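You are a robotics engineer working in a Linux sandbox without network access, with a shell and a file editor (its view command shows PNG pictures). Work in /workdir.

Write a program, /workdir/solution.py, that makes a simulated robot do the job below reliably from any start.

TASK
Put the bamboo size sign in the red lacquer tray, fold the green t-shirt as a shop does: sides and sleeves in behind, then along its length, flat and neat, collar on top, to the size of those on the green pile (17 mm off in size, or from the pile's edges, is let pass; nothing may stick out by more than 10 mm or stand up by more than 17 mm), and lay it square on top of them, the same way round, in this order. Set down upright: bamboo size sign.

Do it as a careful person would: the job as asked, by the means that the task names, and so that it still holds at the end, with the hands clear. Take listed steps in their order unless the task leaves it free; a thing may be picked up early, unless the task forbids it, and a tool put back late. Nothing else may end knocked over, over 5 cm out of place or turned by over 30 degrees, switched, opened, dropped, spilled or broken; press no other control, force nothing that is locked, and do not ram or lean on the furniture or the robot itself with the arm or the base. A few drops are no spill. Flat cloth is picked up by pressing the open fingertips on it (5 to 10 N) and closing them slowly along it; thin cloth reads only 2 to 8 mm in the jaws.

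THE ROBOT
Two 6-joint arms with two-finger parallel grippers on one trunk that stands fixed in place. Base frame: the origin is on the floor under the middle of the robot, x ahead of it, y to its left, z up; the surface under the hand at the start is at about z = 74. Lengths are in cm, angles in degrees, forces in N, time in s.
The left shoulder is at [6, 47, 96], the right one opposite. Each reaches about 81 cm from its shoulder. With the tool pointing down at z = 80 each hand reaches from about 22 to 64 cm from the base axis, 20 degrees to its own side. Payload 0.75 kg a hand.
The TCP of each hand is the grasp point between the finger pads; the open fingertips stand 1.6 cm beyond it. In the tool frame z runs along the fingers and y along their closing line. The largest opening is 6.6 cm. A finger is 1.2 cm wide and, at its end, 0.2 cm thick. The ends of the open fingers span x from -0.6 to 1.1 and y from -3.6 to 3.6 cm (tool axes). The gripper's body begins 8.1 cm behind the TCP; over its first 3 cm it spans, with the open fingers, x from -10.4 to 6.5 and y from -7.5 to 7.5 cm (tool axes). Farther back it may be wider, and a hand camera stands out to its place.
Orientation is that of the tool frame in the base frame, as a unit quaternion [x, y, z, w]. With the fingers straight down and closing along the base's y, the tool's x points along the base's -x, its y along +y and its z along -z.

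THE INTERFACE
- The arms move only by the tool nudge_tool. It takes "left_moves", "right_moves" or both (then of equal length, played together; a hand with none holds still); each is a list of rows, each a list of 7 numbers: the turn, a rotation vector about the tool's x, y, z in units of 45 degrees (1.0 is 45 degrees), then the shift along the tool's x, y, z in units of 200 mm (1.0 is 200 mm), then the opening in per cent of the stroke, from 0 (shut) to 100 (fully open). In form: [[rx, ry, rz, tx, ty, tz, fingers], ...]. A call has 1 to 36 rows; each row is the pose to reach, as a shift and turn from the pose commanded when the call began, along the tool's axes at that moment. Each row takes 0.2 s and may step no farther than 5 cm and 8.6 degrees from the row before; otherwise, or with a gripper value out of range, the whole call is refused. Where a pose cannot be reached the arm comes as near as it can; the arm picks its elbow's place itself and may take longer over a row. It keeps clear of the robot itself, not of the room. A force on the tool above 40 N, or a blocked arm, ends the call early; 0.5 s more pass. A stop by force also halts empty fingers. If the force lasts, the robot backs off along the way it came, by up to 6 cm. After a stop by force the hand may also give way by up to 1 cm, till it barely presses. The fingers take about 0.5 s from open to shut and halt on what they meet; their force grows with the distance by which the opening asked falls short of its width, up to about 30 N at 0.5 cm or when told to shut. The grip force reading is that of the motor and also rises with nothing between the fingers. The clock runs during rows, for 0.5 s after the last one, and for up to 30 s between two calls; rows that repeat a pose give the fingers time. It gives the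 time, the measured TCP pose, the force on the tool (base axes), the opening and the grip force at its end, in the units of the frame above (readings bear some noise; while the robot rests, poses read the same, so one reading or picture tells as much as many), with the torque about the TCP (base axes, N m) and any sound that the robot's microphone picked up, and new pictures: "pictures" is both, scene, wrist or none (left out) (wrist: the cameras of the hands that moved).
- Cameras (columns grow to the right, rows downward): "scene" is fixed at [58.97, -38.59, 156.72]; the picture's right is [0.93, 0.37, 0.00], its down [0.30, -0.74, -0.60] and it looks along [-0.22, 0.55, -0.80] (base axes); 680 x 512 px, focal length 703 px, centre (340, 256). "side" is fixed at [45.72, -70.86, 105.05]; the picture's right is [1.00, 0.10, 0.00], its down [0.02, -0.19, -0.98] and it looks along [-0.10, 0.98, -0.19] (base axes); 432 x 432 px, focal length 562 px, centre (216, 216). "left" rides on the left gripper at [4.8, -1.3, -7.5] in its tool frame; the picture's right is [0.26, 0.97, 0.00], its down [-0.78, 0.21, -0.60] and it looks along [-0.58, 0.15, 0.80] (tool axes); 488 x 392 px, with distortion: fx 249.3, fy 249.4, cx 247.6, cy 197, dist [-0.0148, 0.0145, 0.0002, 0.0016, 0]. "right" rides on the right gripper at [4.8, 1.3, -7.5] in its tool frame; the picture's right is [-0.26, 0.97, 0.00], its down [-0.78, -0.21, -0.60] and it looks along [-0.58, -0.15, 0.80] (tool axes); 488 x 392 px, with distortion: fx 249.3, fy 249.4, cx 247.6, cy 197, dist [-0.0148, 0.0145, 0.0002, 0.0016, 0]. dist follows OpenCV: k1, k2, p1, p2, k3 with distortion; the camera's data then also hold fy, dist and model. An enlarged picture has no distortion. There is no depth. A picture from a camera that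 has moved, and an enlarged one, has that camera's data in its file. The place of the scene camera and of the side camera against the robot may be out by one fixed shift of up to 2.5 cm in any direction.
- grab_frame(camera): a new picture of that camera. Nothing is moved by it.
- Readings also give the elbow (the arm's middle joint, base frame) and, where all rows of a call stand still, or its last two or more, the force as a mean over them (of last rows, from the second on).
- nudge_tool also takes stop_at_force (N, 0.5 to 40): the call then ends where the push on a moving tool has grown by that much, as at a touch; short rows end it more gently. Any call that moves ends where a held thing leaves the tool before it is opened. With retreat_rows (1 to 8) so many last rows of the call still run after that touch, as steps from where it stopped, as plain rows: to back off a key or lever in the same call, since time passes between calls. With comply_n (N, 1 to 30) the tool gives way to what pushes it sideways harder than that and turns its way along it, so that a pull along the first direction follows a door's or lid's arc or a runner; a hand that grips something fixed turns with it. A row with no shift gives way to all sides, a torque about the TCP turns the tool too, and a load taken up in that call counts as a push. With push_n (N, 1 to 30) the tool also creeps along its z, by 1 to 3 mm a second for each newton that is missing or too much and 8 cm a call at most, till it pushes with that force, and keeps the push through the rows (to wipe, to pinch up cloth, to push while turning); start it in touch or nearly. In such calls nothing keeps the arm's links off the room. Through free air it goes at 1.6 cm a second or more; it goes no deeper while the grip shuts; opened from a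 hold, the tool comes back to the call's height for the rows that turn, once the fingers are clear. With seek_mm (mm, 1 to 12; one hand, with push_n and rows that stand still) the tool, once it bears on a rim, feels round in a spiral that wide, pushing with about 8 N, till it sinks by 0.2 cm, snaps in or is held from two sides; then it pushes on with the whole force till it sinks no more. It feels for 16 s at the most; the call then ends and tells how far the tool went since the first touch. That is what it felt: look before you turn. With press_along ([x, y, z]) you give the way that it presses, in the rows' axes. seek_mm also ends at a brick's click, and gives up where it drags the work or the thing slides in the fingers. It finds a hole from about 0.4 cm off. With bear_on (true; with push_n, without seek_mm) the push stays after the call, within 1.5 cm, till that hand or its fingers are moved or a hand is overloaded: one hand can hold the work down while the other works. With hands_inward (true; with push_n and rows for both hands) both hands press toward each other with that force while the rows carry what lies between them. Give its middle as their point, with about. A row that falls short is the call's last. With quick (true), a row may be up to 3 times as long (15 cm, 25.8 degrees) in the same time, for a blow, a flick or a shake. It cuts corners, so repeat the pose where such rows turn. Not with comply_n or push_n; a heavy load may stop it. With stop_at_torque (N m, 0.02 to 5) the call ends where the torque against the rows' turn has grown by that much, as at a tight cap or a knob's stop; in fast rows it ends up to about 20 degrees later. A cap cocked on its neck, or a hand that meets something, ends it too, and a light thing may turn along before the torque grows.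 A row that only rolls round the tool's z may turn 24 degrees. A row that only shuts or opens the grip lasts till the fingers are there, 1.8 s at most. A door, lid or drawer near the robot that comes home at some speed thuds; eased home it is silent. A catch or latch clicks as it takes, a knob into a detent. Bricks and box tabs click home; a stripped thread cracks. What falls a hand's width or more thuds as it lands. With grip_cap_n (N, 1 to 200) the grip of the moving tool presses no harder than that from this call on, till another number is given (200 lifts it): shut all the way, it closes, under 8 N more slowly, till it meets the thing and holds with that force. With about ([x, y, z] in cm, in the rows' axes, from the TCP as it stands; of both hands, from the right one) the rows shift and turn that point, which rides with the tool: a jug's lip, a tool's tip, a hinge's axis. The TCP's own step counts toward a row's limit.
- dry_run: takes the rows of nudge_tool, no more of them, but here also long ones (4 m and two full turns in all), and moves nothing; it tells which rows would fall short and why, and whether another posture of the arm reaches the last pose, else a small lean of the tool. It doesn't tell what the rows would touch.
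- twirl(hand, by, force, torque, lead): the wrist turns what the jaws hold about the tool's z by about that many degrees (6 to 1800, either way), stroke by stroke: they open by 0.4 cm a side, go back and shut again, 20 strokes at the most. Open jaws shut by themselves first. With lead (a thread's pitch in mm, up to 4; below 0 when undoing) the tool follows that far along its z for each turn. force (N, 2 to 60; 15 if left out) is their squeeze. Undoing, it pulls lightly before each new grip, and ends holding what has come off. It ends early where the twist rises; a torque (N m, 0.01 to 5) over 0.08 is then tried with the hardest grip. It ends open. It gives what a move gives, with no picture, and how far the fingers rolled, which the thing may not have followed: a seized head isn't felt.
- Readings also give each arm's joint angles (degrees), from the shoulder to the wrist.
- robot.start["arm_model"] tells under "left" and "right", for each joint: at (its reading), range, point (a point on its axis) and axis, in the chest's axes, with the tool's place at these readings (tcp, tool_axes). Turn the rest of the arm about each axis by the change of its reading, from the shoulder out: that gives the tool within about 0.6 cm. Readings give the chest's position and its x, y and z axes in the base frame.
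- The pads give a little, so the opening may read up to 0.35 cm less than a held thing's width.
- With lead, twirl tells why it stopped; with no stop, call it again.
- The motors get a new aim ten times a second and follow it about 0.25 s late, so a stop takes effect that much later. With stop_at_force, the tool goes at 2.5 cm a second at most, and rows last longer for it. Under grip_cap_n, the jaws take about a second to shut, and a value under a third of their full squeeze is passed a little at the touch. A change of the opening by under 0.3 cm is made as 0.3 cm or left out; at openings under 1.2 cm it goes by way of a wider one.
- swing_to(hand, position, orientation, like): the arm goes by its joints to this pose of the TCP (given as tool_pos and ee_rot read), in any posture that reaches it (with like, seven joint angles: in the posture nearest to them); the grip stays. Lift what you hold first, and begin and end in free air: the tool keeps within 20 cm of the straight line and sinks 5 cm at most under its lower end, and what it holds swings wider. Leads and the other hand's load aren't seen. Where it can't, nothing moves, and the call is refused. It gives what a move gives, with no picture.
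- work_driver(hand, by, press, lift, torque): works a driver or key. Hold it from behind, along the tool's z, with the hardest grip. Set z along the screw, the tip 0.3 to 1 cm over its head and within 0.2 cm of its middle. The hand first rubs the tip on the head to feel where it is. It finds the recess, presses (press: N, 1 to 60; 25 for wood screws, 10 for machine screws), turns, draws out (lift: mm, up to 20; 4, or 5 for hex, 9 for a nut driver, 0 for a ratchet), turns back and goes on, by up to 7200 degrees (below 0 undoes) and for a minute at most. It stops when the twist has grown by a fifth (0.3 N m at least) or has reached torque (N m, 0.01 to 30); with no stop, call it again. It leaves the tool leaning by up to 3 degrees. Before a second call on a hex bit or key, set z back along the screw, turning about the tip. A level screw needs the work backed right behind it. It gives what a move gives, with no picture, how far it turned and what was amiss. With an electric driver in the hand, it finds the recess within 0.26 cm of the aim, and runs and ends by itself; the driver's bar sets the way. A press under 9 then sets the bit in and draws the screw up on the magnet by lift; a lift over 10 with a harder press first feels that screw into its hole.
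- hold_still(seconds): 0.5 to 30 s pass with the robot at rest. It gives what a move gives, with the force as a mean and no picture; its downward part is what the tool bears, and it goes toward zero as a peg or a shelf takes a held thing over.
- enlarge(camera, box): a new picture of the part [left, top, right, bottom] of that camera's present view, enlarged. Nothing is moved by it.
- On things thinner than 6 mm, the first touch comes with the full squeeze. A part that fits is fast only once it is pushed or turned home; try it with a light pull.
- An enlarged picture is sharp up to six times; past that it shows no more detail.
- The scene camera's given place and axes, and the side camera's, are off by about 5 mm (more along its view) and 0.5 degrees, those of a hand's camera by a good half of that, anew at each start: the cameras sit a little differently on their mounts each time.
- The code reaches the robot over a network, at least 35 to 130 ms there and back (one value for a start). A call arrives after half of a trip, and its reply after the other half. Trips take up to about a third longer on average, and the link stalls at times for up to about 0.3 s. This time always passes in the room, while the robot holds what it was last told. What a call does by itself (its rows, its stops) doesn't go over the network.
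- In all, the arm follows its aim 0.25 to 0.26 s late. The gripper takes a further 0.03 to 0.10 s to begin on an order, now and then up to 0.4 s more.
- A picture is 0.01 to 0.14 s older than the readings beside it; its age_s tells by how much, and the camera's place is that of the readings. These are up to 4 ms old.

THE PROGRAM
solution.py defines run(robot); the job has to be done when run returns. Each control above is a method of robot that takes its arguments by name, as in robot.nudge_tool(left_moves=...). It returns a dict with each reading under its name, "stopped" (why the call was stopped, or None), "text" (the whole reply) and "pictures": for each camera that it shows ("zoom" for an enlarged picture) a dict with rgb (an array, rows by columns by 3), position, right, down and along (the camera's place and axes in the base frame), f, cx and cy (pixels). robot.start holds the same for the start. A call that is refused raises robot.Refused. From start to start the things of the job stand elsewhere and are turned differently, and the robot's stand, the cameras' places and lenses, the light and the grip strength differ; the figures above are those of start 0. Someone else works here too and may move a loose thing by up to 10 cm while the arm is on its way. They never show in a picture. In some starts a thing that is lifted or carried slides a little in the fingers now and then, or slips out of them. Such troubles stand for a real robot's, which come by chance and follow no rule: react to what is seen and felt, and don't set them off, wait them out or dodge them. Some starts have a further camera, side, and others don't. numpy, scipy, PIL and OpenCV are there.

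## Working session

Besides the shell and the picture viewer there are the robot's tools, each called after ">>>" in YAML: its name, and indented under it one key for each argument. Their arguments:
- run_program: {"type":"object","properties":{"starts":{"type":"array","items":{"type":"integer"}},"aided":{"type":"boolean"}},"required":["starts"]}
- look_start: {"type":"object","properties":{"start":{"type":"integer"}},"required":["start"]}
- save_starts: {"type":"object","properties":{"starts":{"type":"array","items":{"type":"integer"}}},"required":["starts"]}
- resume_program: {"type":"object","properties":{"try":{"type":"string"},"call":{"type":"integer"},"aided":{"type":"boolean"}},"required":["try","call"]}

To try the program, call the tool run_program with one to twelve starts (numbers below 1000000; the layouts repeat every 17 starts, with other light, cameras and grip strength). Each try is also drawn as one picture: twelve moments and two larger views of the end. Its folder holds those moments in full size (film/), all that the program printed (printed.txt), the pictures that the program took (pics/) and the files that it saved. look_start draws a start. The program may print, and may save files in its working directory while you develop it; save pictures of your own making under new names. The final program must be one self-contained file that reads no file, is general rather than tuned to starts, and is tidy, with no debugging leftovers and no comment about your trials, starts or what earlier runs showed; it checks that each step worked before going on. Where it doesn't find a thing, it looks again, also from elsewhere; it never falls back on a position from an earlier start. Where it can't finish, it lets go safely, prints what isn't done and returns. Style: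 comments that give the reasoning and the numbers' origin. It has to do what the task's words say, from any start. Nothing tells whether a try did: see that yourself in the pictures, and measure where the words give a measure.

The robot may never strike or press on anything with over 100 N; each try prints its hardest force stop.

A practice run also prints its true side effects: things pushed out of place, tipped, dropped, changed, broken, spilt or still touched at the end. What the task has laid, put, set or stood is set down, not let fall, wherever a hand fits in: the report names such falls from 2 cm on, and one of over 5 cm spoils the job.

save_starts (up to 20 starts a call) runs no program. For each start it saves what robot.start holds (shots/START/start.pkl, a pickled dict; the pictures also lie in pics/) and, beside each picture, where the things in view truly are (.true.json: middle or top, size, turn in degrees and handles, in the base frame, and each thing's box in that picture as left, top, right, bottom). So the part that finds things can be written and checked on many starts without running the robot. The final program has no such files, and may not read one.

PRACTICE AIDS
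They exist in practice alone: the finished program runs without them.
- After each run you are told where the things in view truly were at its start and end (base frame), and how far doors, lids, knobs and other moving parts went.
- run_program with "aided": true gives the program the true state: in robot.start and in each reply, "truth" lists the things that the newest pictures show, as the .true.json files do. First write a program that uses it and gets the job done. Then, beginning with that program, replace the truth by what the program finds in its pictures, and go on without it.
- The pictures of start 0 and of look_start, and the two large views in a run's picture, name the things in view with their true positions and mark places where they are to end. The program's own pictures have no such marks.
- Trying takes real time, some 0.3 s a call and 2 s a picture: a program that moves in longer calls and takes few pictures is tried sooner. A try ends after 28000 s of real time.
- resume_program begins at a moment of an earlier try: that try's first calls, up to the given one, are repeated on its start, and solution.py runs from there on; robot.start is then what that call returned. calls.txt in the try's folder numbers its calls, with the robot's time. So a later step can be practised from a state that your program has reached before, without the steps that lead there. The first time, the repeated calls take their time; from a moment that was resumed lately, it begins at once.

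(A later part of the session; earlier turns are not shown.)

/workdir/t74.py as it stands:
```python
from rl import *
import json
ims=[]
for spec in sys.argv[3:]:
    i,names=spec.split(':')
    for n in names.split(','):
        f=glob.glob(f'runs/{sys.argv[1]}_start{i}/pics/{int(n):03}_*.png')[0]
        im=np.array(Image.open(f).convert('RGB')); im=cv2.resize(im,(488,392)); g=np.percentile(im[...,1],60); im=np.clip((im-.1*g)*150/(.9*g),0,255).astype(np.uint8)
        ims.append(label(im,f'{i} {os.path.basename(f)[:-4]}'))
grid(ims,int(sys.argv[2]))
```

```bash
cd /workdir; cat p3_job.py
```

```text
# ---------------------------------------------------------------- the job

# From the first poses the two hand cameras together see the pile, the tray and all the work.
LOOKOUT = {"left": (vec(31, 39, 116), down(-90)), "right": (vec(40, -37, 114), down(78))}
SECOND_LOOKOUT = {"left": (vec(32, 30, 112), down(0)), "right": (vec(30, -14, 112), down(0))}

# By how many cm and degrees a camera is truly off its reading.
HAND_ERROR = (0.6, 2.5)
SCENE_ERROR = (1.3, 0.5)
KNOWN_ERROR = (0.05, 0.1)  # once it has been fitted at that very pose
MOVED_ERROR = (0.6, 1.8)   # once it has been fitted at another pose,
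LASTING = vec(0, 0, 0, 0.3, 0.3, 0.8)  # where this share of its error stays: mostly the wrist's roll

LEAST_MATCH = 0.4          # a thing matches its own outline by 0.6 to 0.9
CLOSE = (1.2, 0.6, 0.3, 0.2)  # scales for a fit that begins within 2 cm

LAYER = 0.4                # thickness of the cloth
NECK = 43.8                # from the hem to the back of the neck
STRIP_WIDTH = FOLDED_WIDTH - 1.5  # between the fold lines; face up, the folds spread by the rest
HEM_WIDTH = STRIP_WIDTH - 1.5     # the hem half is narrower, so that it stays hidden

# Two hands side by side on an edge that runs across. They lean, to keep their bodies apart.
HEM_TURNS = {"left": lean(32, -90) @ down(90), "right": lean(32, 90) @ down(-90)}
CREASE_TURNS = {"left": lean(12, -90) @ down(-90), "right": lean(30, 90) @ down(-90)}


def abreast(turns, half, offsets, origin, yaw, path):
    """Poses for both hands, `half` to each side of a path of (along `yaw`, up, lean) from `origin`."""
    return {hand: [(origin + about(UP, yaw) @ vec(along, side * half, up) + offsets[hand],
                    about(UP, yaw) @ lean(angle, 0) @ turns[hand]) for along, up, angle in path]
            for hand, side in SIDES.items()}


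def raised(ways, hand, rises):
    """The ways with one hand aiming higher: while an upper arm has to rise, friction holds it back."""
    return {**ways, hand: [(tip + rise * UP, turn) for (tip, turn), rise in zip(ways[hand], rises)]}


class Job:
    def __init__(self, robot):
        self.robot, self.arms = robot, Arms(robot)
        self.grey, self.errors, self.views = {}, {}, {}
        self.mounts = dict.fromkeys(HANDS, np.zeros(3))
        self.pitches = {}   # how far each hand was last seen to be pitched off its reading
        self.shirt, self.tray, self.sign = flat_shirt(), tray_shape(), sign_shape(PILE_TOP)
        self.pile = [folded_shirt(PILE_TOP), folded_shirt(PILE_TOP - 2.1)]
        self.middle = None  # x of the table's middle
        self.collar = None  # outline of the strip's collar end, with its origin at the neck
        self.home = None    # the pile's own place
        self.trail = {}     # the poses that what is held has come through
        self.to_right = 0.45  # shift of the grips on the crease: there the fingers end left of their TCP
        self.tries = 0

    def attempt(self, step):
        for self.tries in range(3):
            try:
                return step()
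            except Missed as miss:
                print(f"Trying again: {miss}.")
                note('MISSED', str(miss))
                self.put_back()
                self.look()
        self.tries += 1
        return step()

    def put_back(self):
        """Take what is held back the way it came, let go of it and lift the hands."""
        arms, trail, self.trail = self.arms, self.trail, {}
        if trail:
            arms.reach({hand: way[::-1] for hand, way in trail.items()}, speed=10)
        low = [hand for hand in HANDS if arms.tip(hand)[2] < TABLE + 15]
        if low:
            arms.move({hand: [(None, None, max(arms.opening[hand], arms.width(hand) + 2.5))] for hand in low})
            arms.shift(dict.fromkeys(low, 9 * UP))

    # ------------------------------------------------------------ looking

    def view(self, camera, at_lookout=False):
        picture = self.robot.grab_frame(camera=camera)["pictures"][camera]
        grey = self.grey.setdefault(camera, table_colour(picture))
        pivot = self.arms.tip(camera) if camera in HANDS else vec(*picture["position"])
        if camera not in self.errors:
            return View(picture, grey, pivot, HAND_ERROR if camera in HANDS else SCENE_ERROR)
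        if at_lookout or camera not in HANDS:
            return View(picture, grey, pivot, KNOWN_ERROR, self.errors[camera])
        turn = self.arms.pose(camera)[1]
        if not self.mounts[camera].any() and self.arms.width(camera) < 0.1:
            self.mounts[camera] = mount_error(picture, SIDES[camera], pivot, turn)
            note('mount', camera, self.mounts[camera])
        picture = {**picture, "position": picture["position"] + turn @ self.mounts[camera]}
        return View(picture, grey, pivot, MOVED_ERROR, LASTING * self.errors[camera])

    def look(self):
        arms = self.arms
        if apart(arms.tip("left"), arms.tip("right")) < 20:  # part before turning, or the hands' bodies meet
            arms.shift({hand: vec(0, 11 * side, 12) for hand, side in SIDES.items()}, speed=30, quick=True)
        arms.travel({hand: [(*LOOKOUT[hand], STROKE)] for hand in HANDS}, hold=2)
        for hand in HANDS:
            if np.linalg.norm(arms.tip(hand) - LOOKOUT[hand][0]) > 1.8:  # more than sag and friction
                arms.settle(hand, *LOOKOUT[hand])
        self.views = {camera: self.view(camera, at_lookout=True) for camera in CAMERAS}

    def seen_by(self, cameras):
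        return [self.views[camera] for camera in cameras]

    def find(self, name, shape, yaws, cameras=("left", "scene"), step=0.5):
        """Set the shape on the thing. If the last pictures don't show it, look from elsewhere."""
        match = search(self.seen_by(cameras), shape, yaws, step)
        note('find', name, match, shape.pose)
        if match < LEAST_MATCH:
            self.arms.travel({hand: [SECOND_LOOKOUT[hand]] for hand in HANDS}, hold=2)
            match = search([self.view(camera) for camera in cameras], shape, yaws, step)
            self.look()
        expect(match >= LEAST_MATCH, f"the {name} can't be found")

    def cloth(self, low, high):
        return cloth_outline(self.seen_by(HANDS), self.pile, TABLE + low, TABLE + high)

    def survey(self):
        """Find everything, and fit the cameras to it: the known outlines show how each is off."""
        self.look()
        self.find("t-shirt", self.shirt, range(-40, 41, 5), CAMERAS, step=1)
        self.find("green pile", self.pile[0], range(-30, 31, 6))
        self.find("tray", self.tray, range(-180, 0, 10))
        self.pile[1].pose = self.pile[0].pose + (1, -0.7, -2)  # the lower shirt juts out by about this
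        seen = adjust(self.seen_by(CAMERAS), [self.shirt, self.tray, *self.pile])
        note('seen', seen)
        expect(seen[0] > 0.5, "the t-shirt doesn't lie flat", Missed)
        for camera, view in self.views.items():
            view.expected, view.spread = view.error.copy(), np.repeat(KNOWN_ERROR, 3)
            self.errors[camera] = view.expected
        note('errors', *self.errors.values())
        note('poses', self.shirt.pose, self.tray.pose, *(p.pose for p in self.pile))
        # The pile's middle is 16 cm from the front of a table that is 55 cm deep.
        self.middle = self.pile[0].pose[0] + 11.2

    def hand_error(self, hand, shapes):
        """Where the fingertips truly are against the shapes, less where they are read."""
        view = self.view(hand)
        adjust([view], [], shapes, CLOSE)
        note('hand error', hand, view.error, [view.strays(shapes)], len(view.trace("green")[0]))
        # If a fresh look has just shown the same, it is only the cloth's bulges that don't fit.
        expect(view.strays(shapes) < 0.85 or self.tries > 0, "the t-shirt has been moved", Missed)
        self.pitches[hand] = view.error[4]
        return at(view.error, 0)

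    # ------------------------------------------------------------ holding

    def check_grip(self, hands, least, most):
        arms = self.arms
        expect(all(least < arms.width(hand) < most for hand in hands), "the jaws haven't got it", Missed)
        self.trail = {hand: [arms.pose(hand)] for hand in hands}

    def carry(self, ways, speed=12, exact=False, hold=0):
        """Carry what is held through (tip, turn) poses; `exact` makes up for the arms' present lag."""
        arms = self.arms
        if exact:
            lags = np.array([arms.lag(hand) for hand in ways])
            note('lag', *lags)
            lags[:, 1] = lags[:, 1].mean()  # the rest is the pull of the cloth between the hands
            ways = {hand: [(tip + lag, turn) for tip, turn in ways[hand]] for hand, lag in zip(ways, lags)}
        for _ in range(3):
            lead, way = next(iter(ways.items()))
            passed = len(way)
            if not arms.reach(ways, speed=speed, hold=hold):
                # Cloth that settles in the jaws may stop a call; a pose out of reach is left out.
                nearest = np.argmin([np.linalg.norm(tip - arms.tip(lead)) for tip, _ in way])
                passed = nearest if arms.readings["stopped"] else nearest + 1
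            for hand in ways:
                self.trail[hand] += ways[hand][:passed]
            expect(all(arms.width(hand) > 0.08 for hand in ways), "it has slipped out of the jaws", Missed)
            if passed == len(way):
                return
            ways = {hand: ways[hand][passed:] for hand in ways}
        raise Missed("the arms can't go that way")

    def let_go(self, wipes, opening=2.4):
        """Open, and leave along the cloth, so that the trailing finger lays the held bit flat."""
        self.trail = {}
        self.arms.move({hand: [(None, None, opening)] for hand in wipes})
        snap('side')
        self.arms.shift(wipes, speed=12)
        self.arms.shift(dict.fromkeys(wipes, vec(0.7, 0, 7)))  # a rising arm trails 0.7 cm toward the robot

    # ------------------------------------------------------------ the sign

    def find_sign(self):
        """Find the sign, on the pile or lower down. Returns whether it is in the tray."""
        views = self.seen_by(CAMERAS)
        for foot in (PILE_TOP, TABLE + TRAY_FLOOR):
            self.sign = sign_shape(foot)
            self.find("sign", self.sign, range(-180, 0, 10))
            if all(abs(self.pile[0].local(self.sign.pose)) < (FOLDED_LENGTH / 2, FOLDED_WIDTH / 2)):
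                break
        fallen = sign_shape(foot, SIGN_HEIGHT, SIGN_THICKNESS)
        fallen.pose = self.sign.pose.copy()
        misfits = []
        for shape in (self.sign, fallen):
            adjust(views, [shape])
            misfits.append(np.mean([view.strays([shape]) for view in views]))
        note('sign', foot, self.sign.pose, misfits, self.tray.local(self.sign.pose))
        expect(misfits[0] <= misfits[1], "the sign has fallen over")
        room = vec(TRAY_LENGTH - SIGN_LENGTH, TRAY_WIDTH - SIGN_THICKNESS) / 2
        return all(abs(self.tray.local(self.sign.pose)) < room)

    def plan_placing(self, angles=(20, 30, 40)):
        """The lean of the grip on the sign, and the sign's yaw and place in the tray.

        The hand leans in the sign's own plane, which keeps the pads flat on it, brings a far
        tray within reach and keeps the hand's body off the wall behind it."""
        tray = self.tray
        yaw = wrap(tray.yaw + 90, 180) - 90
        # The wall is 28 cm behind the table's middle, and in any case behind the tray.
        behind = max((tray.points @ tray.axes().T)[:, 0].max() + tray.pose[0], self.middle + 25)
        choices = []
        for angle in angles:
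            for twist in (0, 10, -10, 20, -20):
                for nearer in (0, 0.6, 1.2):
                    place = tray.point(z=TABLE + 3) - nearer * heading(yaw + 90)
                    turn = lean(angle, yaw + twist) @ down(yaw + twist)
                    body = (place - 9.7 * turn[:, 2])[0] + 7.5 * abs(turn[0, 1])
                    trouble = max(1.5 - spare_reach("left", place, turn), 0) + max(body - behind, 0)
                    choices.append((10 * trouble + nearer + abs(twist) / 12 + angle / 30, angle, yaw + twist, place))
        return min(choices, key=lambda choice: choice[0])[1:]

    def take_sign(self, angle):
        """Grip the sign a little under its middle and lift it; returns the grip's height over its foot."""
        arms, sign = self.arms, self.sign
        foot, yaw = sign.levels[0], wrap(sign.yaw + 90, 180) - 90
        above = sign.point(z=PILE_TOP + 10.2) - 3.5 * heading(yaw)
        arms.travel({"left": [(above, lean(angle, yaw) @ down(yaw), STROKE)]}, hold=2)
        view = self.view("left")
        seen = adjust([view], [sign], self.pile, drift=(0.5, 0.5, 3))[0]
        note('sign near', seen, sign.pose, view.error)
        expect(seen > 0.6 and np.linalg.norm(view.error[:3]) < 1.5, "the sign has been moved", Missed)
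        grip = sign.point(z=foot + 2.2) + 0.5 * heading(yaw) - at(view.error, 0)
        for height in (4.5, 0):
            arms.move({"left": [(grip + height * UP + arms.lag("left"),)]})
        arms.move({"left": [(None, None, 0)]}, hold=2)
        self.check_grip(["left"], SIGN_THICKNESS - 0.6, SIGN_THICKNESS + 0.4)
        tip, turn = arms.tip("left"), arms.aim["left"][1]
        self.carry({"left": [(tip + (PILE_TOP - foot + 2.8) * UP, turn)]})
        return tip[2] - foot

    def place_sign(self, angle, held):
        arms, tray = self.arms, self.tray

        def pose(foot, error=0):
            _, yaw, place = self.plan_placing([angle])
            return at(place, foot + held) + 0.5 * heading(yaw) - error, lean(angle, yaw) @ down(yaw)

        for _ in range(3):
            self.carry({"left": [pose(PILE_TOP + 2.3)]}, hold=1)
            views = [self.view("left"), self.view("right", at_lookout=True), self.view("scene")]
            before = tray.pose.copy()
            seen = adjust(views, [tray], scales=CLOSE, drift=(1, 1, 3))[0]
            note('tray', seen, tray.pose, views[0].error, held)
            if seen < 0.6:
                expect(search(views, tray, range(-180, 0, 10)) > LEAST_MATCH, "the tray has been moved", Missed)
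            elif apart(tray.pose, before) < 1.5:
                break
        else:
            raise Missed("the tray can't be made out")
        self.carry({"left": [pose(TABLE + TRAY_FLOOR + height, at(views[0].error, 0)) for height in (4, 1.3)]}, speed=8)
        arms.shift({"left": -1.3 * UP}, rows=4, hold=2, push_n=2)
        self.trail = {}
        arms.move({"left": [(None, None, 5.5)]})
        arms.shift({"left": 9 * UP})

    def move_sign(self):
        if self.tries:
            self.find_tray()
        if not self.find_sign():
            angle = self.plan_placing()[0]
            self.place_sign(angle, self.take_sign(angle))
            self.look()
            self.find_tray()
            expect(self.find_sign(), "the sign doesn't stand in the tray", Missed)

    def find_tray(self):
        if adjust(self.seen_by(CAMERAS), [self.tray], scales=CLOSE, drift=(1, 1, 3))[0] < 0.7:
< truncated lines 282-528 >
... 44, 43, 31))  # nearer by degrees, to stay within reach
        stages = [((180 - strip.yaw) * s, vec(np.interp(s, (0, 0.25, 0.5, 0.8, 1), xs),
                                              np.interp(s, (0, 0.4, 1), (centre[1], centre[1], -1.5)), TABLE))
                  for s in np.arange(1, 13) / 12]
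        touches = {"left": strip.point(27, 2), "right": strip.point(3, -3)}
        self.slide(touches, {"left": 0, "right": 108}, centre, stages, 3 * LAYER)
        self.find_strip()
        expect(abs(strip.yaw - 180) < 10 and apart(strip.point(22.5), stages[-1][1]) < 5,
               "the t-shirt hasn't followed the hands", Missed)

    def fold_in_half(self):
        """Take the hem through both flaps, and turn the hem half over onto the sleeves."""
        arms, strip, collar, half = self.arms, self.shirt, self.collar, 5.7
        offsets, aside = self.clamp_far_end(self.find_strip(), HEM_TURNS, half, depth=3,
                                            step=0.4, most=15, thickness=2 * LAYER)
        self.check_grip(HANDS, 0.15, 2)

        def along(*path):
            return abreast(HEM_TURNS, half + 0.3, offsets, collar.point(), wrap(collar.yaw - 180), path)

        # The collar hangs over the table's edge. Lifting the hem away from the robot draws the
        # neck to x = 27.5; 40 cm of cloth lie between it and the hands.
        slack = strip.point()[0] - 27.5
        collar.pose = at(strip.point(slack), strip.yaw)
        self.carry(along((slack - 1.5, 5, 2), (30, 12.5, 11)))
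        self.carry(along((32.6, 16, 15)), exact=True)
        pulled_to = np.mean([arms.tip(hand) - offsets[hand] for hand in HANDS], 0)
        self.carry(along((26, 19, 12), (20.5, 20.3, 12), (15.5, 16.3, 6)), hold=2)
        # The strip may have swung on the way. Before the crease forms, see where the collar is.
        views = [self.view(camera) for camera in CAMERAS]
        adjust(views, [collar], self.pile, (2, *CLOSE), drift=(1.5, 2, 2.5))
        note('collar', 0, collar.pose, bearing(collar.point() - pulled_to) % 360, views[0].error, views[1].error, *offsets.values())
        collar.pose[2] = bearing(collar.point() - pulled_to) % 360
        # The flap that fell by itself, now on the left, juts out farther than the one that was laid.
        error = at(views[0].error + views[1].error, 0) / 2
        offsets = {hand: aside - error + vec(0.25 * side, 0, 0) for hand, side in SIDES.items()}
        self.carry(along((13.7, 16, 9), (8.1, 12, 8), (5.6, 6.5, 5)), exact=True)
        snap('left', 'right', 'scene')
        self.carry(along((4.4, 3.0, 3)), speed=6, exact=True)
        self.let_go(dict.fromkeys(HANDS, 2.8 * heading(collar.yaw) + 1.0 * UP))
        strip.pose = at(collar.point(-21.3), collar.yaw)
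        self.look()
        snap('side')
        self.find_packet()

    def find_packet(self):
        """Set the shirt's frame on the middle of the crease, and return the packet's outline."""
        packet, outline = self.shirt, self.cloth(0.6, 2.0)
        for _ in range(2):
            left, right = side_of(outline, packet, 90, 2.5, 17.5), side_of(outline, packet, -90, 2.5, 17.5)
            crease = side_of(outline, packet, 180, -7, 7)
            slant = np.degrees((np.diff(left - right)[0] / 15 + np.diff(crease)[0] / 14) / 3)
            packet.pose = at(packet.point(-crease.mean(), (left - right)[0] / 2), packet.yaw + slant)
        note('packet', packet.pose, left, right, crease, packet.local(self.collar.pose))
        expect(abs((left + right).mean() - FOLDED_WIDTH) < 3.5, "the hem half hasn't come to lie on the other")
        return outline

    def packet_length(self):
        """From the crease to the collar's two tips, 5.2 cm to each side; hanging adds 0.9 cm."""
        along, across = self.shirt.local(self.cloth(0.4, 0.8).points).T
        tips = [along[(abs(across - 5.2 * side) < 2) & (abs(along - 22) < 3)] for side in (1, -1)]
        lengths = [np.percentile(tip, 90) + 0.9 if len(tip) else FOLDED_LENGTH for tip in tips]
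        note('length', lengths)
        return np.clip(np.mean(lengths), FOLDED_LENGTH - 1, FOLDED_LENGTH + 1)

    # ------------------------------------------------------------ the pile

    def find_pile(self, others):
        """Fit the pile afresh, within 10 cm of where it should be."""
        views, top = self.seen_by(CAMERAS), self.pile[0].part()
        lay_along(top, cloth_outline(views, [], TABLE + 1, PILE_TOP - 0.6), reach=10, swing=12)
        for shirt in self.pile[::-1]:
            shirt.pose = shirt.pose + top.pose - self.pile[0].pose
        seen = adjust(views, self.pile, others, (1.5, 0.8, 0.4, 0.2), drift=(1.5, 1.5, 6))
        note('pile', seen, *(p.pose for p in self.pile))
        expect(max(seen[:len(self.pile)]) > 0.25, "the green pile can't be made out", Missed)

    def push_pile(self, goal, within, bias, others):
        """Slide the whole pile sideways to the pose `goal`, with both open fingertips against its lowest
        shirt. Its side isn't straight, so the hand is turned by `bias` to keep it from turning."""
        arms, pile = self.arms, self.pile[0]
        step, across = goal - pile.pose, pile.local(goal)[1]
        if abs(across) < within:
            return
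        toward = pile.yaw + 90 * np.sign(across)
        # The push goes through the middle of the two shirts, and clear of the table.
        middle = (pile.point() + self.pile[1].point()) / 2
        slant = np.clip(pile.local(goal)[0] / abs(across), -0.4, 0.4)
        lever = -(heading(toward) + slant * heading(pile.yaw)) * FOLDED_WIDTH / 2
        touch = at(middle + lever, TABLE + 1.35)
        turn, back = lean(26, toward) @ down(toward), -2.5 * heading(toward)
        arms.travel({"left": [(touch + back + 12 * UP, turn, STROKE)]})
        arms.move({"left": [(touch + back + 2 * UP,)]})
        touch = touch + arms.lag("left")
        turn = about(UP, step[2] + bias - LASTING[5] * self.errors["left"][5]) @ turn
        # The hand comes down aslant, over what lies flat beside the pile. Then it rises a little,
        # or it would press the pile onto the table.
        end = touch + at(step, 0.2) + about(UP, step[2]) @ lever - lever
        arms.move({"left": [(touch + 0.4 * back,), (touch,), (end, turn)]}, speed=5)
        arms.move({"left": [(end + back + 1.5 * UP,), (end + back + 12 * UP,)]}, speed=20)
        for shirt in self.pile:
            shirt.pose = shirt.pose + step
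        self.look()
        self.find_pile(others)
        expect(abs(pile.local(goal)[1]) < within, "the pile hasn't slid far enough", Missed)

    def fetch_pile(self):
        """Bring the pile up to 4 cm from the packet, where the right hand reaches it. With its middle
        at x = 31.6 or more, it is clear of the robot's body."""
        packet = self.cloth(0.6, 2.0).part(lambda x, y: y < self.shirt.pose[1] + FOLDED_WIDTH / 2 + 2)
        self.find_pile([packet])
        if self.home is None:
            self.home = np.maximum(self.pile[0].pose, (31.6, -np.inf, -np.inf))
        nearer = np.clip(self.home[0] - 34, 0, 2.8)  # the table's edge is 4 cm away
        self.push_pile(vec(self.home[0] - nearer, max(self.shirt.pose[1] + 22.7, 21), 0), 1.8, 0, [packet])

    def return_pile(self):
        if self.tries:
            self.find_pile([])
        if self.home is not None:
            self.push_pile(self.home, 2.8, -4, [])
        snap('side')

    def lay_on_pile(self):
        """Lift the packet by both ends of its crease, and draw it onto the pile over the far edge."""
        arms, pile, packet, half, depth = self.arms, self.pile[0], self.shirt, 6.85, 4.2
        outline = self.find_packet()
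        hang, at_pile = self.packet_length() - depth, dict.fromkeys(HANDS, 0)
        # Over the pile, the right wrist is near the end of its roll and can't follow a turn to the right.
        turns = {**CREASE_TURNS, "right": about(UP, max(-pile.yaw - 1, 0)) @ CREASE_TURNS["right"]}

        def over_pile(*path):  # counted from the pile's far edge
            return abreast(turns, half, at_pile, pile.point(FOLDED_LENGTH / 2, 0, PILE_TOP), pile.yaw, path)

        # The packet will hide the pile, so the empty hands first see how they stand to it.
        at_pile = self.hover({hand: way[0] for hand, way in over_pile((-hang, 2, 0)).items()}, STROKE, outline)
        at_packet, aside = self.clamp_far_end(outline, CREASE_TURNS, half, depth, self.to_right,
                                              step=1.3, most=28, thickness=12 * LAYER, force=5)
        # Both halves together read 0.7 to 1 cm; one alone would let the packet fall open. That is
        # what jaws get that are too near the side, so the next try is farther in.
        self.to_right += 0.6 * sum(side for hand, side in SIDES.items() if arms.width(hand) <= 0.55)
        self.check_grip(HANDS, 0.55 if self.tries < 2 else 0.15, 2.5)
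        # If the packet hangs aslant or stretched, its sleeves slide out. So the hands part only as
        # far as they have closed in on shutting, and they keep their difference in height as read:
        # both grips are truly level now.
        left, right = (arms.tip(hand) - at_packet[hand] for hand in HANDS)
        half = np.clip(apart(left, right) / 2 + 0.7, half - 0.3, half + 0.2)
        for hand, side in SIDES.items():
            held = aside + side * np.clip((left[2] - right[2]) / 2, -0.6, 0.6) * UP
            at_packet[hand] += held
            at_pile[hand] += held + (0, -0.45, 0)  # it comes to lie this much left of where it is held
        lift = abreast(CREASE_TURNS, half, at_packet, packet.point(depth), wrap(packet.yaw - 180),
                       ((-0.5, 4, -20), (-2, 13, -5), (-2, 20, 0), (-2, PILE_TOP - TABLE + hang + 4, 0)))
        across = over_pile((2.8, hang + 4, 30), (2.3, hang, 33))
        self.carry(raised({hand: lift[hand] + across[hand] for hand in HANDS}, "left", (0, 0, 0, 1.2, 1.4, 0)), speed=10)
        # The packet's end dips 3.5 cm behind the pile. The hands circle the pile's edge, so that it
        # combs the hem half flat under the rest, and then draw that end up over it.
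        self.carry(over_pile((2.0, hang - 3.5, 33)), speed=10, exact=True)
        snap('side', 'scene')
        circle = over_pile(*[(*(hang - 3.4) * heading(angle)[:2], pitch)
                             for angle, pitch in ((96, 29), (112, 22), (134, 15), (152, 12))])
        self.carry(raised(circle, "right", (1.2, 1.4, 1, 0)), speed=8, exact=True)
        self.carry(over_pile((4.3 - hang, 3.8, 12)), speed=8, exact=True)
        snap('side', 'scene')
        self.carry(over_pile((3.3 - hang, 3.2, 6), (-hang, 2.2, -8)), speed=5, exact=True)
        snap('side', 'scene', 'left', 'right')
        # The right hand is at full stretch and sags, so it leaves more steeply, not to drag its corner along.
        self.let_go({"left": -3.2 * heading(pile.yaw) + 0.6 * UP, "right": -2.8 * heading(pile.yaw) + 2.1 * UP}, opening=3)
        snap('side', 'scene')
        # A light pat flattens the two corners that were held.
        arms.reach(over_pile((-hang - 0.8, 6, -5)))
        arms.shift(dict.fromkeys(HANDS, -3 * UP), 2, rows=3, hold=5, push_n=4)
        arms.shift(dict.fromkeys(HANDS, vec(0.7, 0, 7)), speed=8)
        snap('left', 'right')
        self.look()
        snap('side')

    def shoulders_aside(self):
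        """How far the laid shirt's shoulders lie to the left of the pile's."""
        view, pile = self.views["left"], self.pile[0]
        along, across = pile.local(cloth_outline([view], [], PILE_TOP + 1, PILE_TOP + 1.8).points).T
        sides = across[(abs(along - 6.5) < 3.5) & (abs(across) < FOLDED_WIDTH)]
        printed = pile.local(view.on_plane(view.holes("green"), PILE_TOP + 2.6))
        printed = printed[(abs(printed) < FOLDED_WIDTH / 2).all(1)]
        expect(len(sides) > 10 and len(printed) > 100, "the t-shirt doesn't lie face up on the pile")
        note('sides', np.percentile(sides, (93, 7)), printed.mean(0))
        # Each moves half as far as the shoulders: the print lies halfway to the crease, and on one
        # side the outline is the pile's own. With the shirt square, the two add up to 0.9 cm.
        return np.percentile(sides, (7, 93)).mean() + printed[:, 1].mean() - 0.9

    def square_up(self):
        """The collar end may have swung aside as it was laid. Slide it back with the fingertips,
        which stay open: shut ones could catch a fold and lift it."""
        arms, pile = self.arms, self.pile[0]
        for _ in range(2):
            aside = self.shoulders_aside()
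            note('aside', aside)
            if not 1.1 < abs(aside) < 6:
                return
            back = -np.sign(aside) * heading(pile.yaw + 90)
            touch = pile.point(4.5, aside, PILE_TOP + 3) + 4 * back  # near the leading side, so that it pulls
            arms.travel({"left": [(touch + 9 * UP, down(pile.yaw - 90), 4)]})
            arms.move({"left": [(touch + 1.5 * UP,)]})
            arms.shift({"left": at(touch - arms.tip("left"), -2.5)}, rows=3, hold=5, push_n=3)
            # The arm's lag and the cloth's stretch take up 0.6 cm.
            arms.shift({"left": (min(abs(aside), 3) + 0.6) * back}, rows=6, hold=1, push_n=3)
            arms.shift({"left": vec(0.7, 0, 7) - 0.5 * back}, speed=8)
            self.look()

    def check_pile(self):
        """The shirt has to show the outline of a folded one, square on the pile."""
        pile, laid = self.pile[0], folded_shirt(PILE_TOP + 2.6)
        laid.pose = pile.pose.copy()
        seen = adjust(self.seen_by(CAMERAS), [laid], self.pile, (1.5, 0.8, 0.4, 0.3), drift=(2, 2, 6))[0]
        note('laid', seen, pile.local(laid.pose), laid.yaw - pile.yaw)
        self.pile.append(laid)
        expect(seen > 0.3 and all(abs(pile.local(laid.pose)) < 1.7), "the t-shirt doesn't lie square on the pile")


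def run(robot):
    job = Job(robot)
    parts = {"put the sign in the tray": (job.survey, job.move_sign),
             "fold the t-shirt": (job.turn_shirt, job.fold_first_side, job.fold_second_side,
                                  job.turn_strip, job.fold_in_half),
             "lay the t-shirt square on the pile": (job.fetch_pile, job.lay_on_pile, job.square_up, job.check_pile)}
    undone = list(parts)
    try:
        for part, steps in parts.items():
            for step in steps:
                stage(job, step.__name__)
                job.attempt(step)
            undone.remove(part)
    except (Failed, robot.Refused) as reason:
        print(f"Not done: {', '.join(undone)}; {reason}.")
        note('FAILED', str(reason))
        with contextlib.suppress(Failed, robot.Refused):
            job.put_back()
            job.look()
    try:
        stage(job, "return_pile")
        job.attempt(job.return_pile)
    except (Failed, robot.Refused) as reason:
        print(f"Not done: slide the pile back to its place; {reason}.")
        note('FAILED', str(reason))
```

```bash
cd /workdir; sed -n 280,530p p3_job.py
```

```text
    def find_tray(self):
        if adjust(self.seen_by(CAMERAS), [self.tray], scales=CLOSE, drift=(1, 1, 3))[0] < 0.7:
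            self.find("tray", self.tray, range(-180, 0, 10))
            adjust(self.seen_by(CAMERAS), [self.tray])

    # ------------------------------------------------------------ handling cloth

    def hover(self, grips, opening, outline, height=2.5):
        """Bring the hands over their grips (tip, turn), and fit their cameras to the cloth's outline.
        Returns for each hand what has to be added to a true place to get its reading."""
        arms = self.arms
        grips = {hand: arms.within_reach(hand, *grip) for hand, grip in grips.items()}
        arms.travel({hand: [(tip + (height + 7) * UP, turn, opening)] for hand, (tip, turn) in grips.items()})
        arms.move({hand: [(tip + height * UP, turn)] for hand, (tip, turn) in grips.items()}, hold=1)
        expect(all(apart(arms.tip(hand), grips[hand][0]) < 3 for hand in grips), "the t-shirt is out of reach")
        return {hand: -self.hand_error(hand, [outline, *self.pile]) for hand in grips}

    def press(self, tips, force):
        """From a hover, go over the places `tips` (as read) and press down."""
        arms = self.arms
        # The last 1.2 cm are crept along the fingers, which may lean.
        fingers = {hand: arms.aim[hand][1][:, 2] for hand in tips}
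        steps = {hand: at(tip - arms.tip(hand) + 1.2 * fingers[hand] / fingers[hand][2], -1.8)
                 for hand, tip in tips.items()}
        arms.shift(steps, rows=2, hold=3 + force, push_n=force)

    def shut(self, ways, force, rows):
        self.arms.move(ways, rows=rows, push_n=force)
        self.arms.move({hand: [(None, None, 0)] for hand in ways})  # gives the jaws time

    def pinch(self, grips, outline):
        """Pinch up a ridge of the flat shirt. Its front and back together read 0.3 to 0.45 cm
        in the jaws, the front alone 0.2 to 0.27."""
        arms = self.arms
        offsets, empty = self.hover(grips, 3.6, outline), HANDS
        # Fingertips that are a degree out of level take the front alone. The wrists give by 0.4.
        arms.move({hand: [(None, lean(self.pitches[hand] - 0.4, 0) @ arms.aim[hand][1])] for hand in HANDS})
        # Each further try is wider and harder, and on fresh cloth a little along the ridge.
        for opening, force, aside in ((3.6, 7, 0), (4.0, 8, -1.3), (4.4, 9, 1), (4.4, 10, -2.4)):
            if aside:
                arms.shift(dict.fromkeys(empty, -2.3 * UP))
                arms.move({hand: [(None, None, opening)] for hand in empty})
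                arms.shift(dict.fromkeys(empty, 3.8 * UP))
            self.press({hand: grips[hand][0] + offsets[hand] + aside * grips[hand][1][:, 0] for hand in empty}, force)
            self.shut({hand: [(arms.aim[hand][0] - 0.1 * UP, None, 0)] for hand in empty}, force, rows=5)
            # The table's friction can halt the jaws early, so they are read once they are off it.
            arms.shift(dict.fromkeys(empty, 2.5 * UP), hold=2)
            empty = [hand for hand in HANDS if arms.width(hand) < 0.28]
            if not empty:
                break
        self.check_grip(HANDS, 0.25 if self.tries < 2 else 0.12, 1.5)

    def clamp(self, edges, outline, depth, step, most, thickness=LAYER, force=4):
        """Take edges (point, outward bearing, hand's turn) flat between the pads.

        One fingertip presses on the cloth `depth` inside the edge and stays there. The other
        slides in along the table and turns the edge up; the hand leans, by `most` degrees at most,
        to keep that one lower by `step`. Unlike a pinched ridge, this leaves no doubled cloth."""
        arms = self.arms
        opening, height = min(depth + 2.2, STROKE), 2.3 + thickness / 2

        def pose(hand, share):
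            point, out, turn = edges[hand]
            half = opening * (1 - share) / 2
            angle = min(np.arctan2(step, 2 * half), np.radians(most))
            tip = at(point + (half * np.cos(angle) - depth) * heading(out), TABLE + half * np.sin(angle))
            return arms.within_reach(hand, tip, lean(np.degrees(angle), out + 180) @ turn)

        grips = {hand: pose(hand, 0) for hand in edges}
        offsets = self.hover(grips, opening, outline, height)
        tips = {hand: grips[hand][0] + offsets[hand] for hand in edges}
        for harder in (0, 1, 3):
            if harder:
                arms.shift(dict.fromkeys(tips, 3.5 * UP))
                arms.move({hand: [(tip + height * UP, grips[hand][1], opening)] for hand, tip in tips.items()}, hold=1)
            self.press(tips, force + harder)
            ways = {hand: [] for hand in tips}
            for hand, way in ways.items():
                # The arm trails its aim by half a centimetre.
                start = arms.aim[hand][0] - grips[hand][0] - 0.5 * heading(edges[hand][1])
                for share in np.arange(1, 7) / 6:
                    tip, turn = pose(hand, share)
                    way.append((start + tip, turn, opening * (1 - share)))
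            self.shut(ways, force + harder, rows=1)
            # A hand whose fingertip has slid over the edge tries again, harder and a little farther out.
            tips = {hand: tip + 0.3 * heading(edges[hand][1]) for hand, tip in tips.items() if arms.width(hand) < 0.1}
            if not tips:
                break
        snap(*edges)
        return offsets

    def clamp_far_end(self, outline, turns, half, depth, to_right=0, **options):
        """Clamp the end at which the shirt's frame lies, squarely and `half` to each side. Returns the
        hands' offsets, and how far to one side of its middle the two grips have come to be."""
        frame, ahead = self.shirt, wrap(self.shirt.yaw - 180)
        offsets = self.clamp({hand: (frame.point(0, to_right - side * half), ahead, about(UP, ahead) @ turns[hand])
                              for hand, side in SIDES.items()}, outline, depth, **options)
        grips = {hand: frame.local(self.arms.tip(hand) - offsets[hand]) for hand in HANDS}
        note('grips', *grips.values())
        return offsets, vec(0, -(grips["left"][1] + grips["right"][1]) / 2, 0)

    def slide(self, touches, yaws, centre, stages, thickness):
        """Turn and shift the cloth on the table with the shut fingertips pressed on it.

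        `stages` lists the turn so far and where `centre` then is; the hands end at `yaws`."""
        arms, whole = self.arms, stages[-1][0]
        self.hover({hand: (touches[hand] + thickness * UP, down(yaws[hand] - whole)) for hand in HANDS},
                   0, self.cloth(0.3, 0.8 * thickness), height=2)
        self.press(touches, 3)
        between = (touches["left"] + touches["right"]) / 2
        ways = {}
        for hand, touch in touches.items():
            # The hands aim 0.8 cm farther apart each, or their lag would push up a wrinkle.
            arm = touch - centre + 0.8 * heading(bearing(touch - between))
            ways[hand] = [(at(place + about(UP, angle) @ arm, arms.aim[hand][0][2]), down(yaws[hand] - whole + angle))
                          for angle, place in stages]
        arms.reach(ways, rows=2, push_n=3)
        arms.shift(dict.fromkeys(HANDS, 6 * UP), speed=20)
        self.look()

    # ------------------------------------------------------------ folding

    def find_shirt(self):
        self.find("t-shirt", self.shirt, range(-40, 121, 5), HANDS, step=1)
        seen = adjust(self.seen_by(HANDS), [self.shirt], self.pile)[0]
        note('shirt', seen, self.shirt.pose)
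        expect(seen > 0.4, "the t-shirt doesn't lie flat")

    def shirt_part(self, wanted):
        """Fit one part of the flat outline alone: a wrinkle elsewhere then doesn't matter."""
        part = self.shirt.part(wanted)
        lay_along(part, self.cloth(0.25, 0.25))
        seen = adjust(self.seen_by(HANDS), [part], self.pile, CLOSE, drift=(2, 2, 5))[0]
        note('part', part.pose, seen)
        expect(seen > 0.4, "the t-shirt doesn't lie flat")
        return part

    def turn_shirt(self):
        """Slide the flat shirt round till its collar points left."""
        self.find_shirt()
        shirt, middle = self.shirt, self.middle
        self.arms.wall = middle + 25.7  # unlike the sign, cloth doesn't mind a hand that leans more
        centre = shirt.point(NECK / 2 + 0.6)
        # The left hand takes the shoulder, or as near to it as it reaches with a small lean.
        along = next((a for a in range(36, 16, -1) if apart(shirt.point(a, 16), SHOULDER["left"]) < 71.5), 16)
        touches = {"left": shirt.point(along, min(16, middle - 26)), "right": shirt.point(8, -10)}
        # The shirt first moves right, so that its sleeve passes the pile.
        aside = min(centre[1], -11.5)
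        stages = [((90 - shirt.yaw) * s, vec(np.interp(s, (0, 0.25, 0.6, 1), (centre[0], middle, middle - 1, middle)),
                                             np.interp(s, (0, 0.13, 0.5, 1), (centre[1], aside, aside, -8)), TABLE))
                  for s in np.arange(1, 13) / 12]
        self.slide(touches, {"left": 20, "right": 110}, centre, stages, LAYER)
        self.find_shirt()
        expect(abs(shirt.yaw - 90) < 12 and apart(shirt.point(NECK / 2), stages[-1][1]) < 6,
               "the t-shirt hasn't followed the hands", Missed)

    def fold_first_side(self):
        """Lift the shirt by the near fold line and lay it on its face, away from the robot."""
        arms = self.arms
        if self.tries:
            self.find_shirt()
        top = self.shirt_part(lambda along, across: (along > 29) & (across > -8))
        hem = self.shirt_part(lambda along, across: (along < 9) & (across > -17))
        # The folded edge comes to lie 1.25 and 0.45 cm inside the pinches: the bend takes this much.
        points = {"left": top.point(39, STRIP_WIDTH / 2 + 1.25), "right": hem.point(3.5, HEM_WIDTH / 2 + 0.45)}
        turns = {"left": down(top.yaw - 180), "right": down(hem.yaw)}
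        self.pinch({hand: (points[hand] + LAYER * UP, turns[hand]) for hand in HANDS}, self.cloth(0.25, 0.25))
        # The hands aim 2.3 cm wider than they hold, which the soft arms turn into a light pull.
        ys = {"left": 11, "right": 11 - 2.3 - apart(arms.tip("left"), arms.tip("right"))}

        def pose(hand, x, height, angle=0):
            return vec(x, ys[hand], TABLE + height), lean(angle, 0) @ down(-90 * SIDES[hand])

        # The cloth hangs 36 cm. The way down keeps it taut, so that it is drawn flat as it lands.
        self.carry({hand: [(at(arms.aim[hand][0], TABLE + 4), down(-90 * SIDES[hand])), pose(hand, points[hand][0], 17),
                           pose(hand, 29, 32), pose(hand, 23.5, 39)] for hand in HANDS}, speed=18)
        path = ((25, 36), (31.5, 28.5), (39, 23.5), (47.5, 17, 2.5), (54.5, 9.5, 9.5), (58.5, 4, 13.5), (61, 1.5, 16))
        self.carry({hand: [pose(hand, *place) for place in path] for hand in HANDS}, speed=14)
        self.trail = {}
        arms.move({hand: [(None, None, 2.4)] for hand in HANDS})
        snap('side')
        arms.reach({hand: [pose(hand, 63.5, 2.4, 32), pose(hand, 63, 9, 32)] for hand in HANDS}, speed=12)
        self.shirt.pose = vec(62 - STRIP_WIDTH / 2, ys["right"] - 3.2, 90)
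        self.look()

    def fold_second_side(self):
        """Fold the near side over, by its cuff and its hem corner, to the pile's width."""
        sleeve = self.shirt_part(lambda along, across: across > 17)
        body = self.shirt_part(lambda along, across: (along < 23) & (across > 0))
        far = side_of(self.cloth(0.6, 1.1), body, -90, 1, 41)
        note('far', far)
        expect(all(abs(far - STRIP_WIDTH / 2) < 4.5), "the first side hasn't come to lie on its fold line")
        fold = [body.point(along, across) for along, across in zip((1, 41), vec(HEM_WIDTH, STRIP_WIDTH) - far)]
        axis = bearing(fold[1] - fold[0])
        over, depth = heading(axis - 90), 2.4
        # The cuff slants, so that hand is turned by 20 degrees; the fold mirrors this.
        edges = {"left": (sleeve.point(32.3, 25.15), sleeve.yaw + 110, down(sleeve.yaw - 160)),
                 "right": (body.point(2.2, 16.55), body.yaw + 90, down(body.yaw))}
        offsets = self.clamp(edges, self.cloth(0.3, 0.4), depth, step=0.65, most=8)
        self.check_grip(HANDS, 0.1, 1.5)
        # How each hand ends: its lean, its height (the cuff lands on six layers, the hem on two),
        # and how far it goes beyond the grip's mirror image.
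        endings = {"left": (35, 2.4, -0.7), "right": (45, 1.7, 1.2)}
        ways, wipes = {}, {}
        for hand, (point, out, turn) in edges.items():
            angle, height, more = endings[hand]
            start = point - depth * heading(out)
            radius = (fold[0] - start) @ over
            twist = -2 * wrap(out - axis - 90)
            # The arc is flattened to 0.6 of its radius, so that it doesn't lift the body. The hand's
            # offset holds only for the posture in which it was seen.
            ways[hand] = [(start + (1 - s) * offsets[hand] + over * (radius + more / 2) * (1 - np.cos(np.pi * s))
                           + UP * (0.6 * radius * np.sin(np.pi * s) + 0.8 + (height - 0.8) * s),
                           about(UP, twist * s) @ lean(8 - (8 + angle) * s, out + 180) @ turn) for s in np.arange(1, 9) / 8]
            wipes[hand] = 3.5 * heading(out + 180 + twist) + 0.3 * UP
        self.carry({hand: way[:6] for hand, way in ways.items()}, speed=14)
        self.carry({hand: way[6:] for hand, way in ways.items()}, exact=True)
        note('ends', *(self.arms.tip(h) - ways[h][-1][0] for h in HANDS))
        self.let_go(wipes)
        self.look()
        snap('side')
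        outline = self.find_strip()
        # The neck lies 1.1 cm nearer to the hem than on the flat shirt.
        self.collar = outline.fixed_to(at(self.shirt.point(NECK - 1.1), self.shirt.yaw)).part(
            lambda along, across: (abs(along + 1) < 7) & (abs(across) < 13))

    def find_strip(self):
        """Set the shirt's frame on the folded strip, and return its outline."""
        strip = Shape.polygon("green", [(a + NECK / 2, b) for a, b in rectangle(NECK, STRIP_WIDTH)], [TABLE + 0.6])
        self.find("t-shirt with its sides folded in", strip, range(70, 201, 5), HANDS, step=1)
        outline = self.cloth(0.4, 1.0)
        for _ in range(2):
            left, right = side_of(outline, strip, 90, 1, 41), side_of(outline, strip, -90, 1, 41)
            ends = [strip.point(along, across) for along, across in zip((1, 41), (left - right) / 2)]
            yaw = bearing(ends[1] - ends[0])
            hem = side_of(outline, strip, 180, -7, 7).mean()
            strip.pose = at(ends[0] - (1 + hem) * heading(yaw), strip.yaw + wrap(yaw - strip.yaw))
        self.shirt.pose = strip.pose
        note('strip', strip.pose, left + right)
        expect(all(abs(left + right - (HEM_WIDTH, STRIP_WIDTH)) < 4), "the sides haven't folded to the pile's width")
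        return outline

    def turn_strip(self):
        """Slide the strip round till it lies between the arms, its collar toward the robot and
        its hem, at x = 53.5, within reach of both."""
        self.find_strip()
        strip = self.shirt
        centre = strip.point(22.5)
        xs = np.minimum(centre[0], (np.inf, 46.8, 44, 43, 31))  # nearer by degrees, to stay within reach
        stages = [((180 - strip.yaw) * s, vec(np.interp(s, (0, 0.25, 0.5, 0.8, 1), xs),
                                              np.interp(s, (0, 0.4, 1), (centre[1], centre[1], -1.5)), TABLE))
```

```bash
cd /workdir; python3 t74.py 031 4 1228:76,77,89,90,94,95,118,119,123,124,150,151,177,178,198,199; cp v/a.jpg v/f1228.jpg; cat runs/031_start1330/printed.txt; grep -n -i -v "nudge_tool$\|grab_frame$" runs/031_start1330/calls.txt; for i in 1237 1326 1327 1332 1333 1335 1337 1338 1339 1341; do echo $i $(cat runs/031_start$i/printed.txt) $(tail -1 runs/031_start$i/calls.txt); done; ls runs/031_start1330
```

```text
Trying again: a hand has met something.
80:80 115.4 s swing_to
1237 143 185.5 s grab_frame
1326 144 185.9 s grab_frame
1327 144 192.5 s grab_frame
1332 143 192.3 s grab_frame
1333 145 192.3 s grab_frame
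1335 153 199.2 s grab_frame
1337 144 191.5 s grab_frame
1338 145 199.2 s grab_frame
1339 145 192.4 s grab_frame
1341 145 190.1 s grab_frame
calls.txt
film
film.png
pics
printed.txt
solution.py
```

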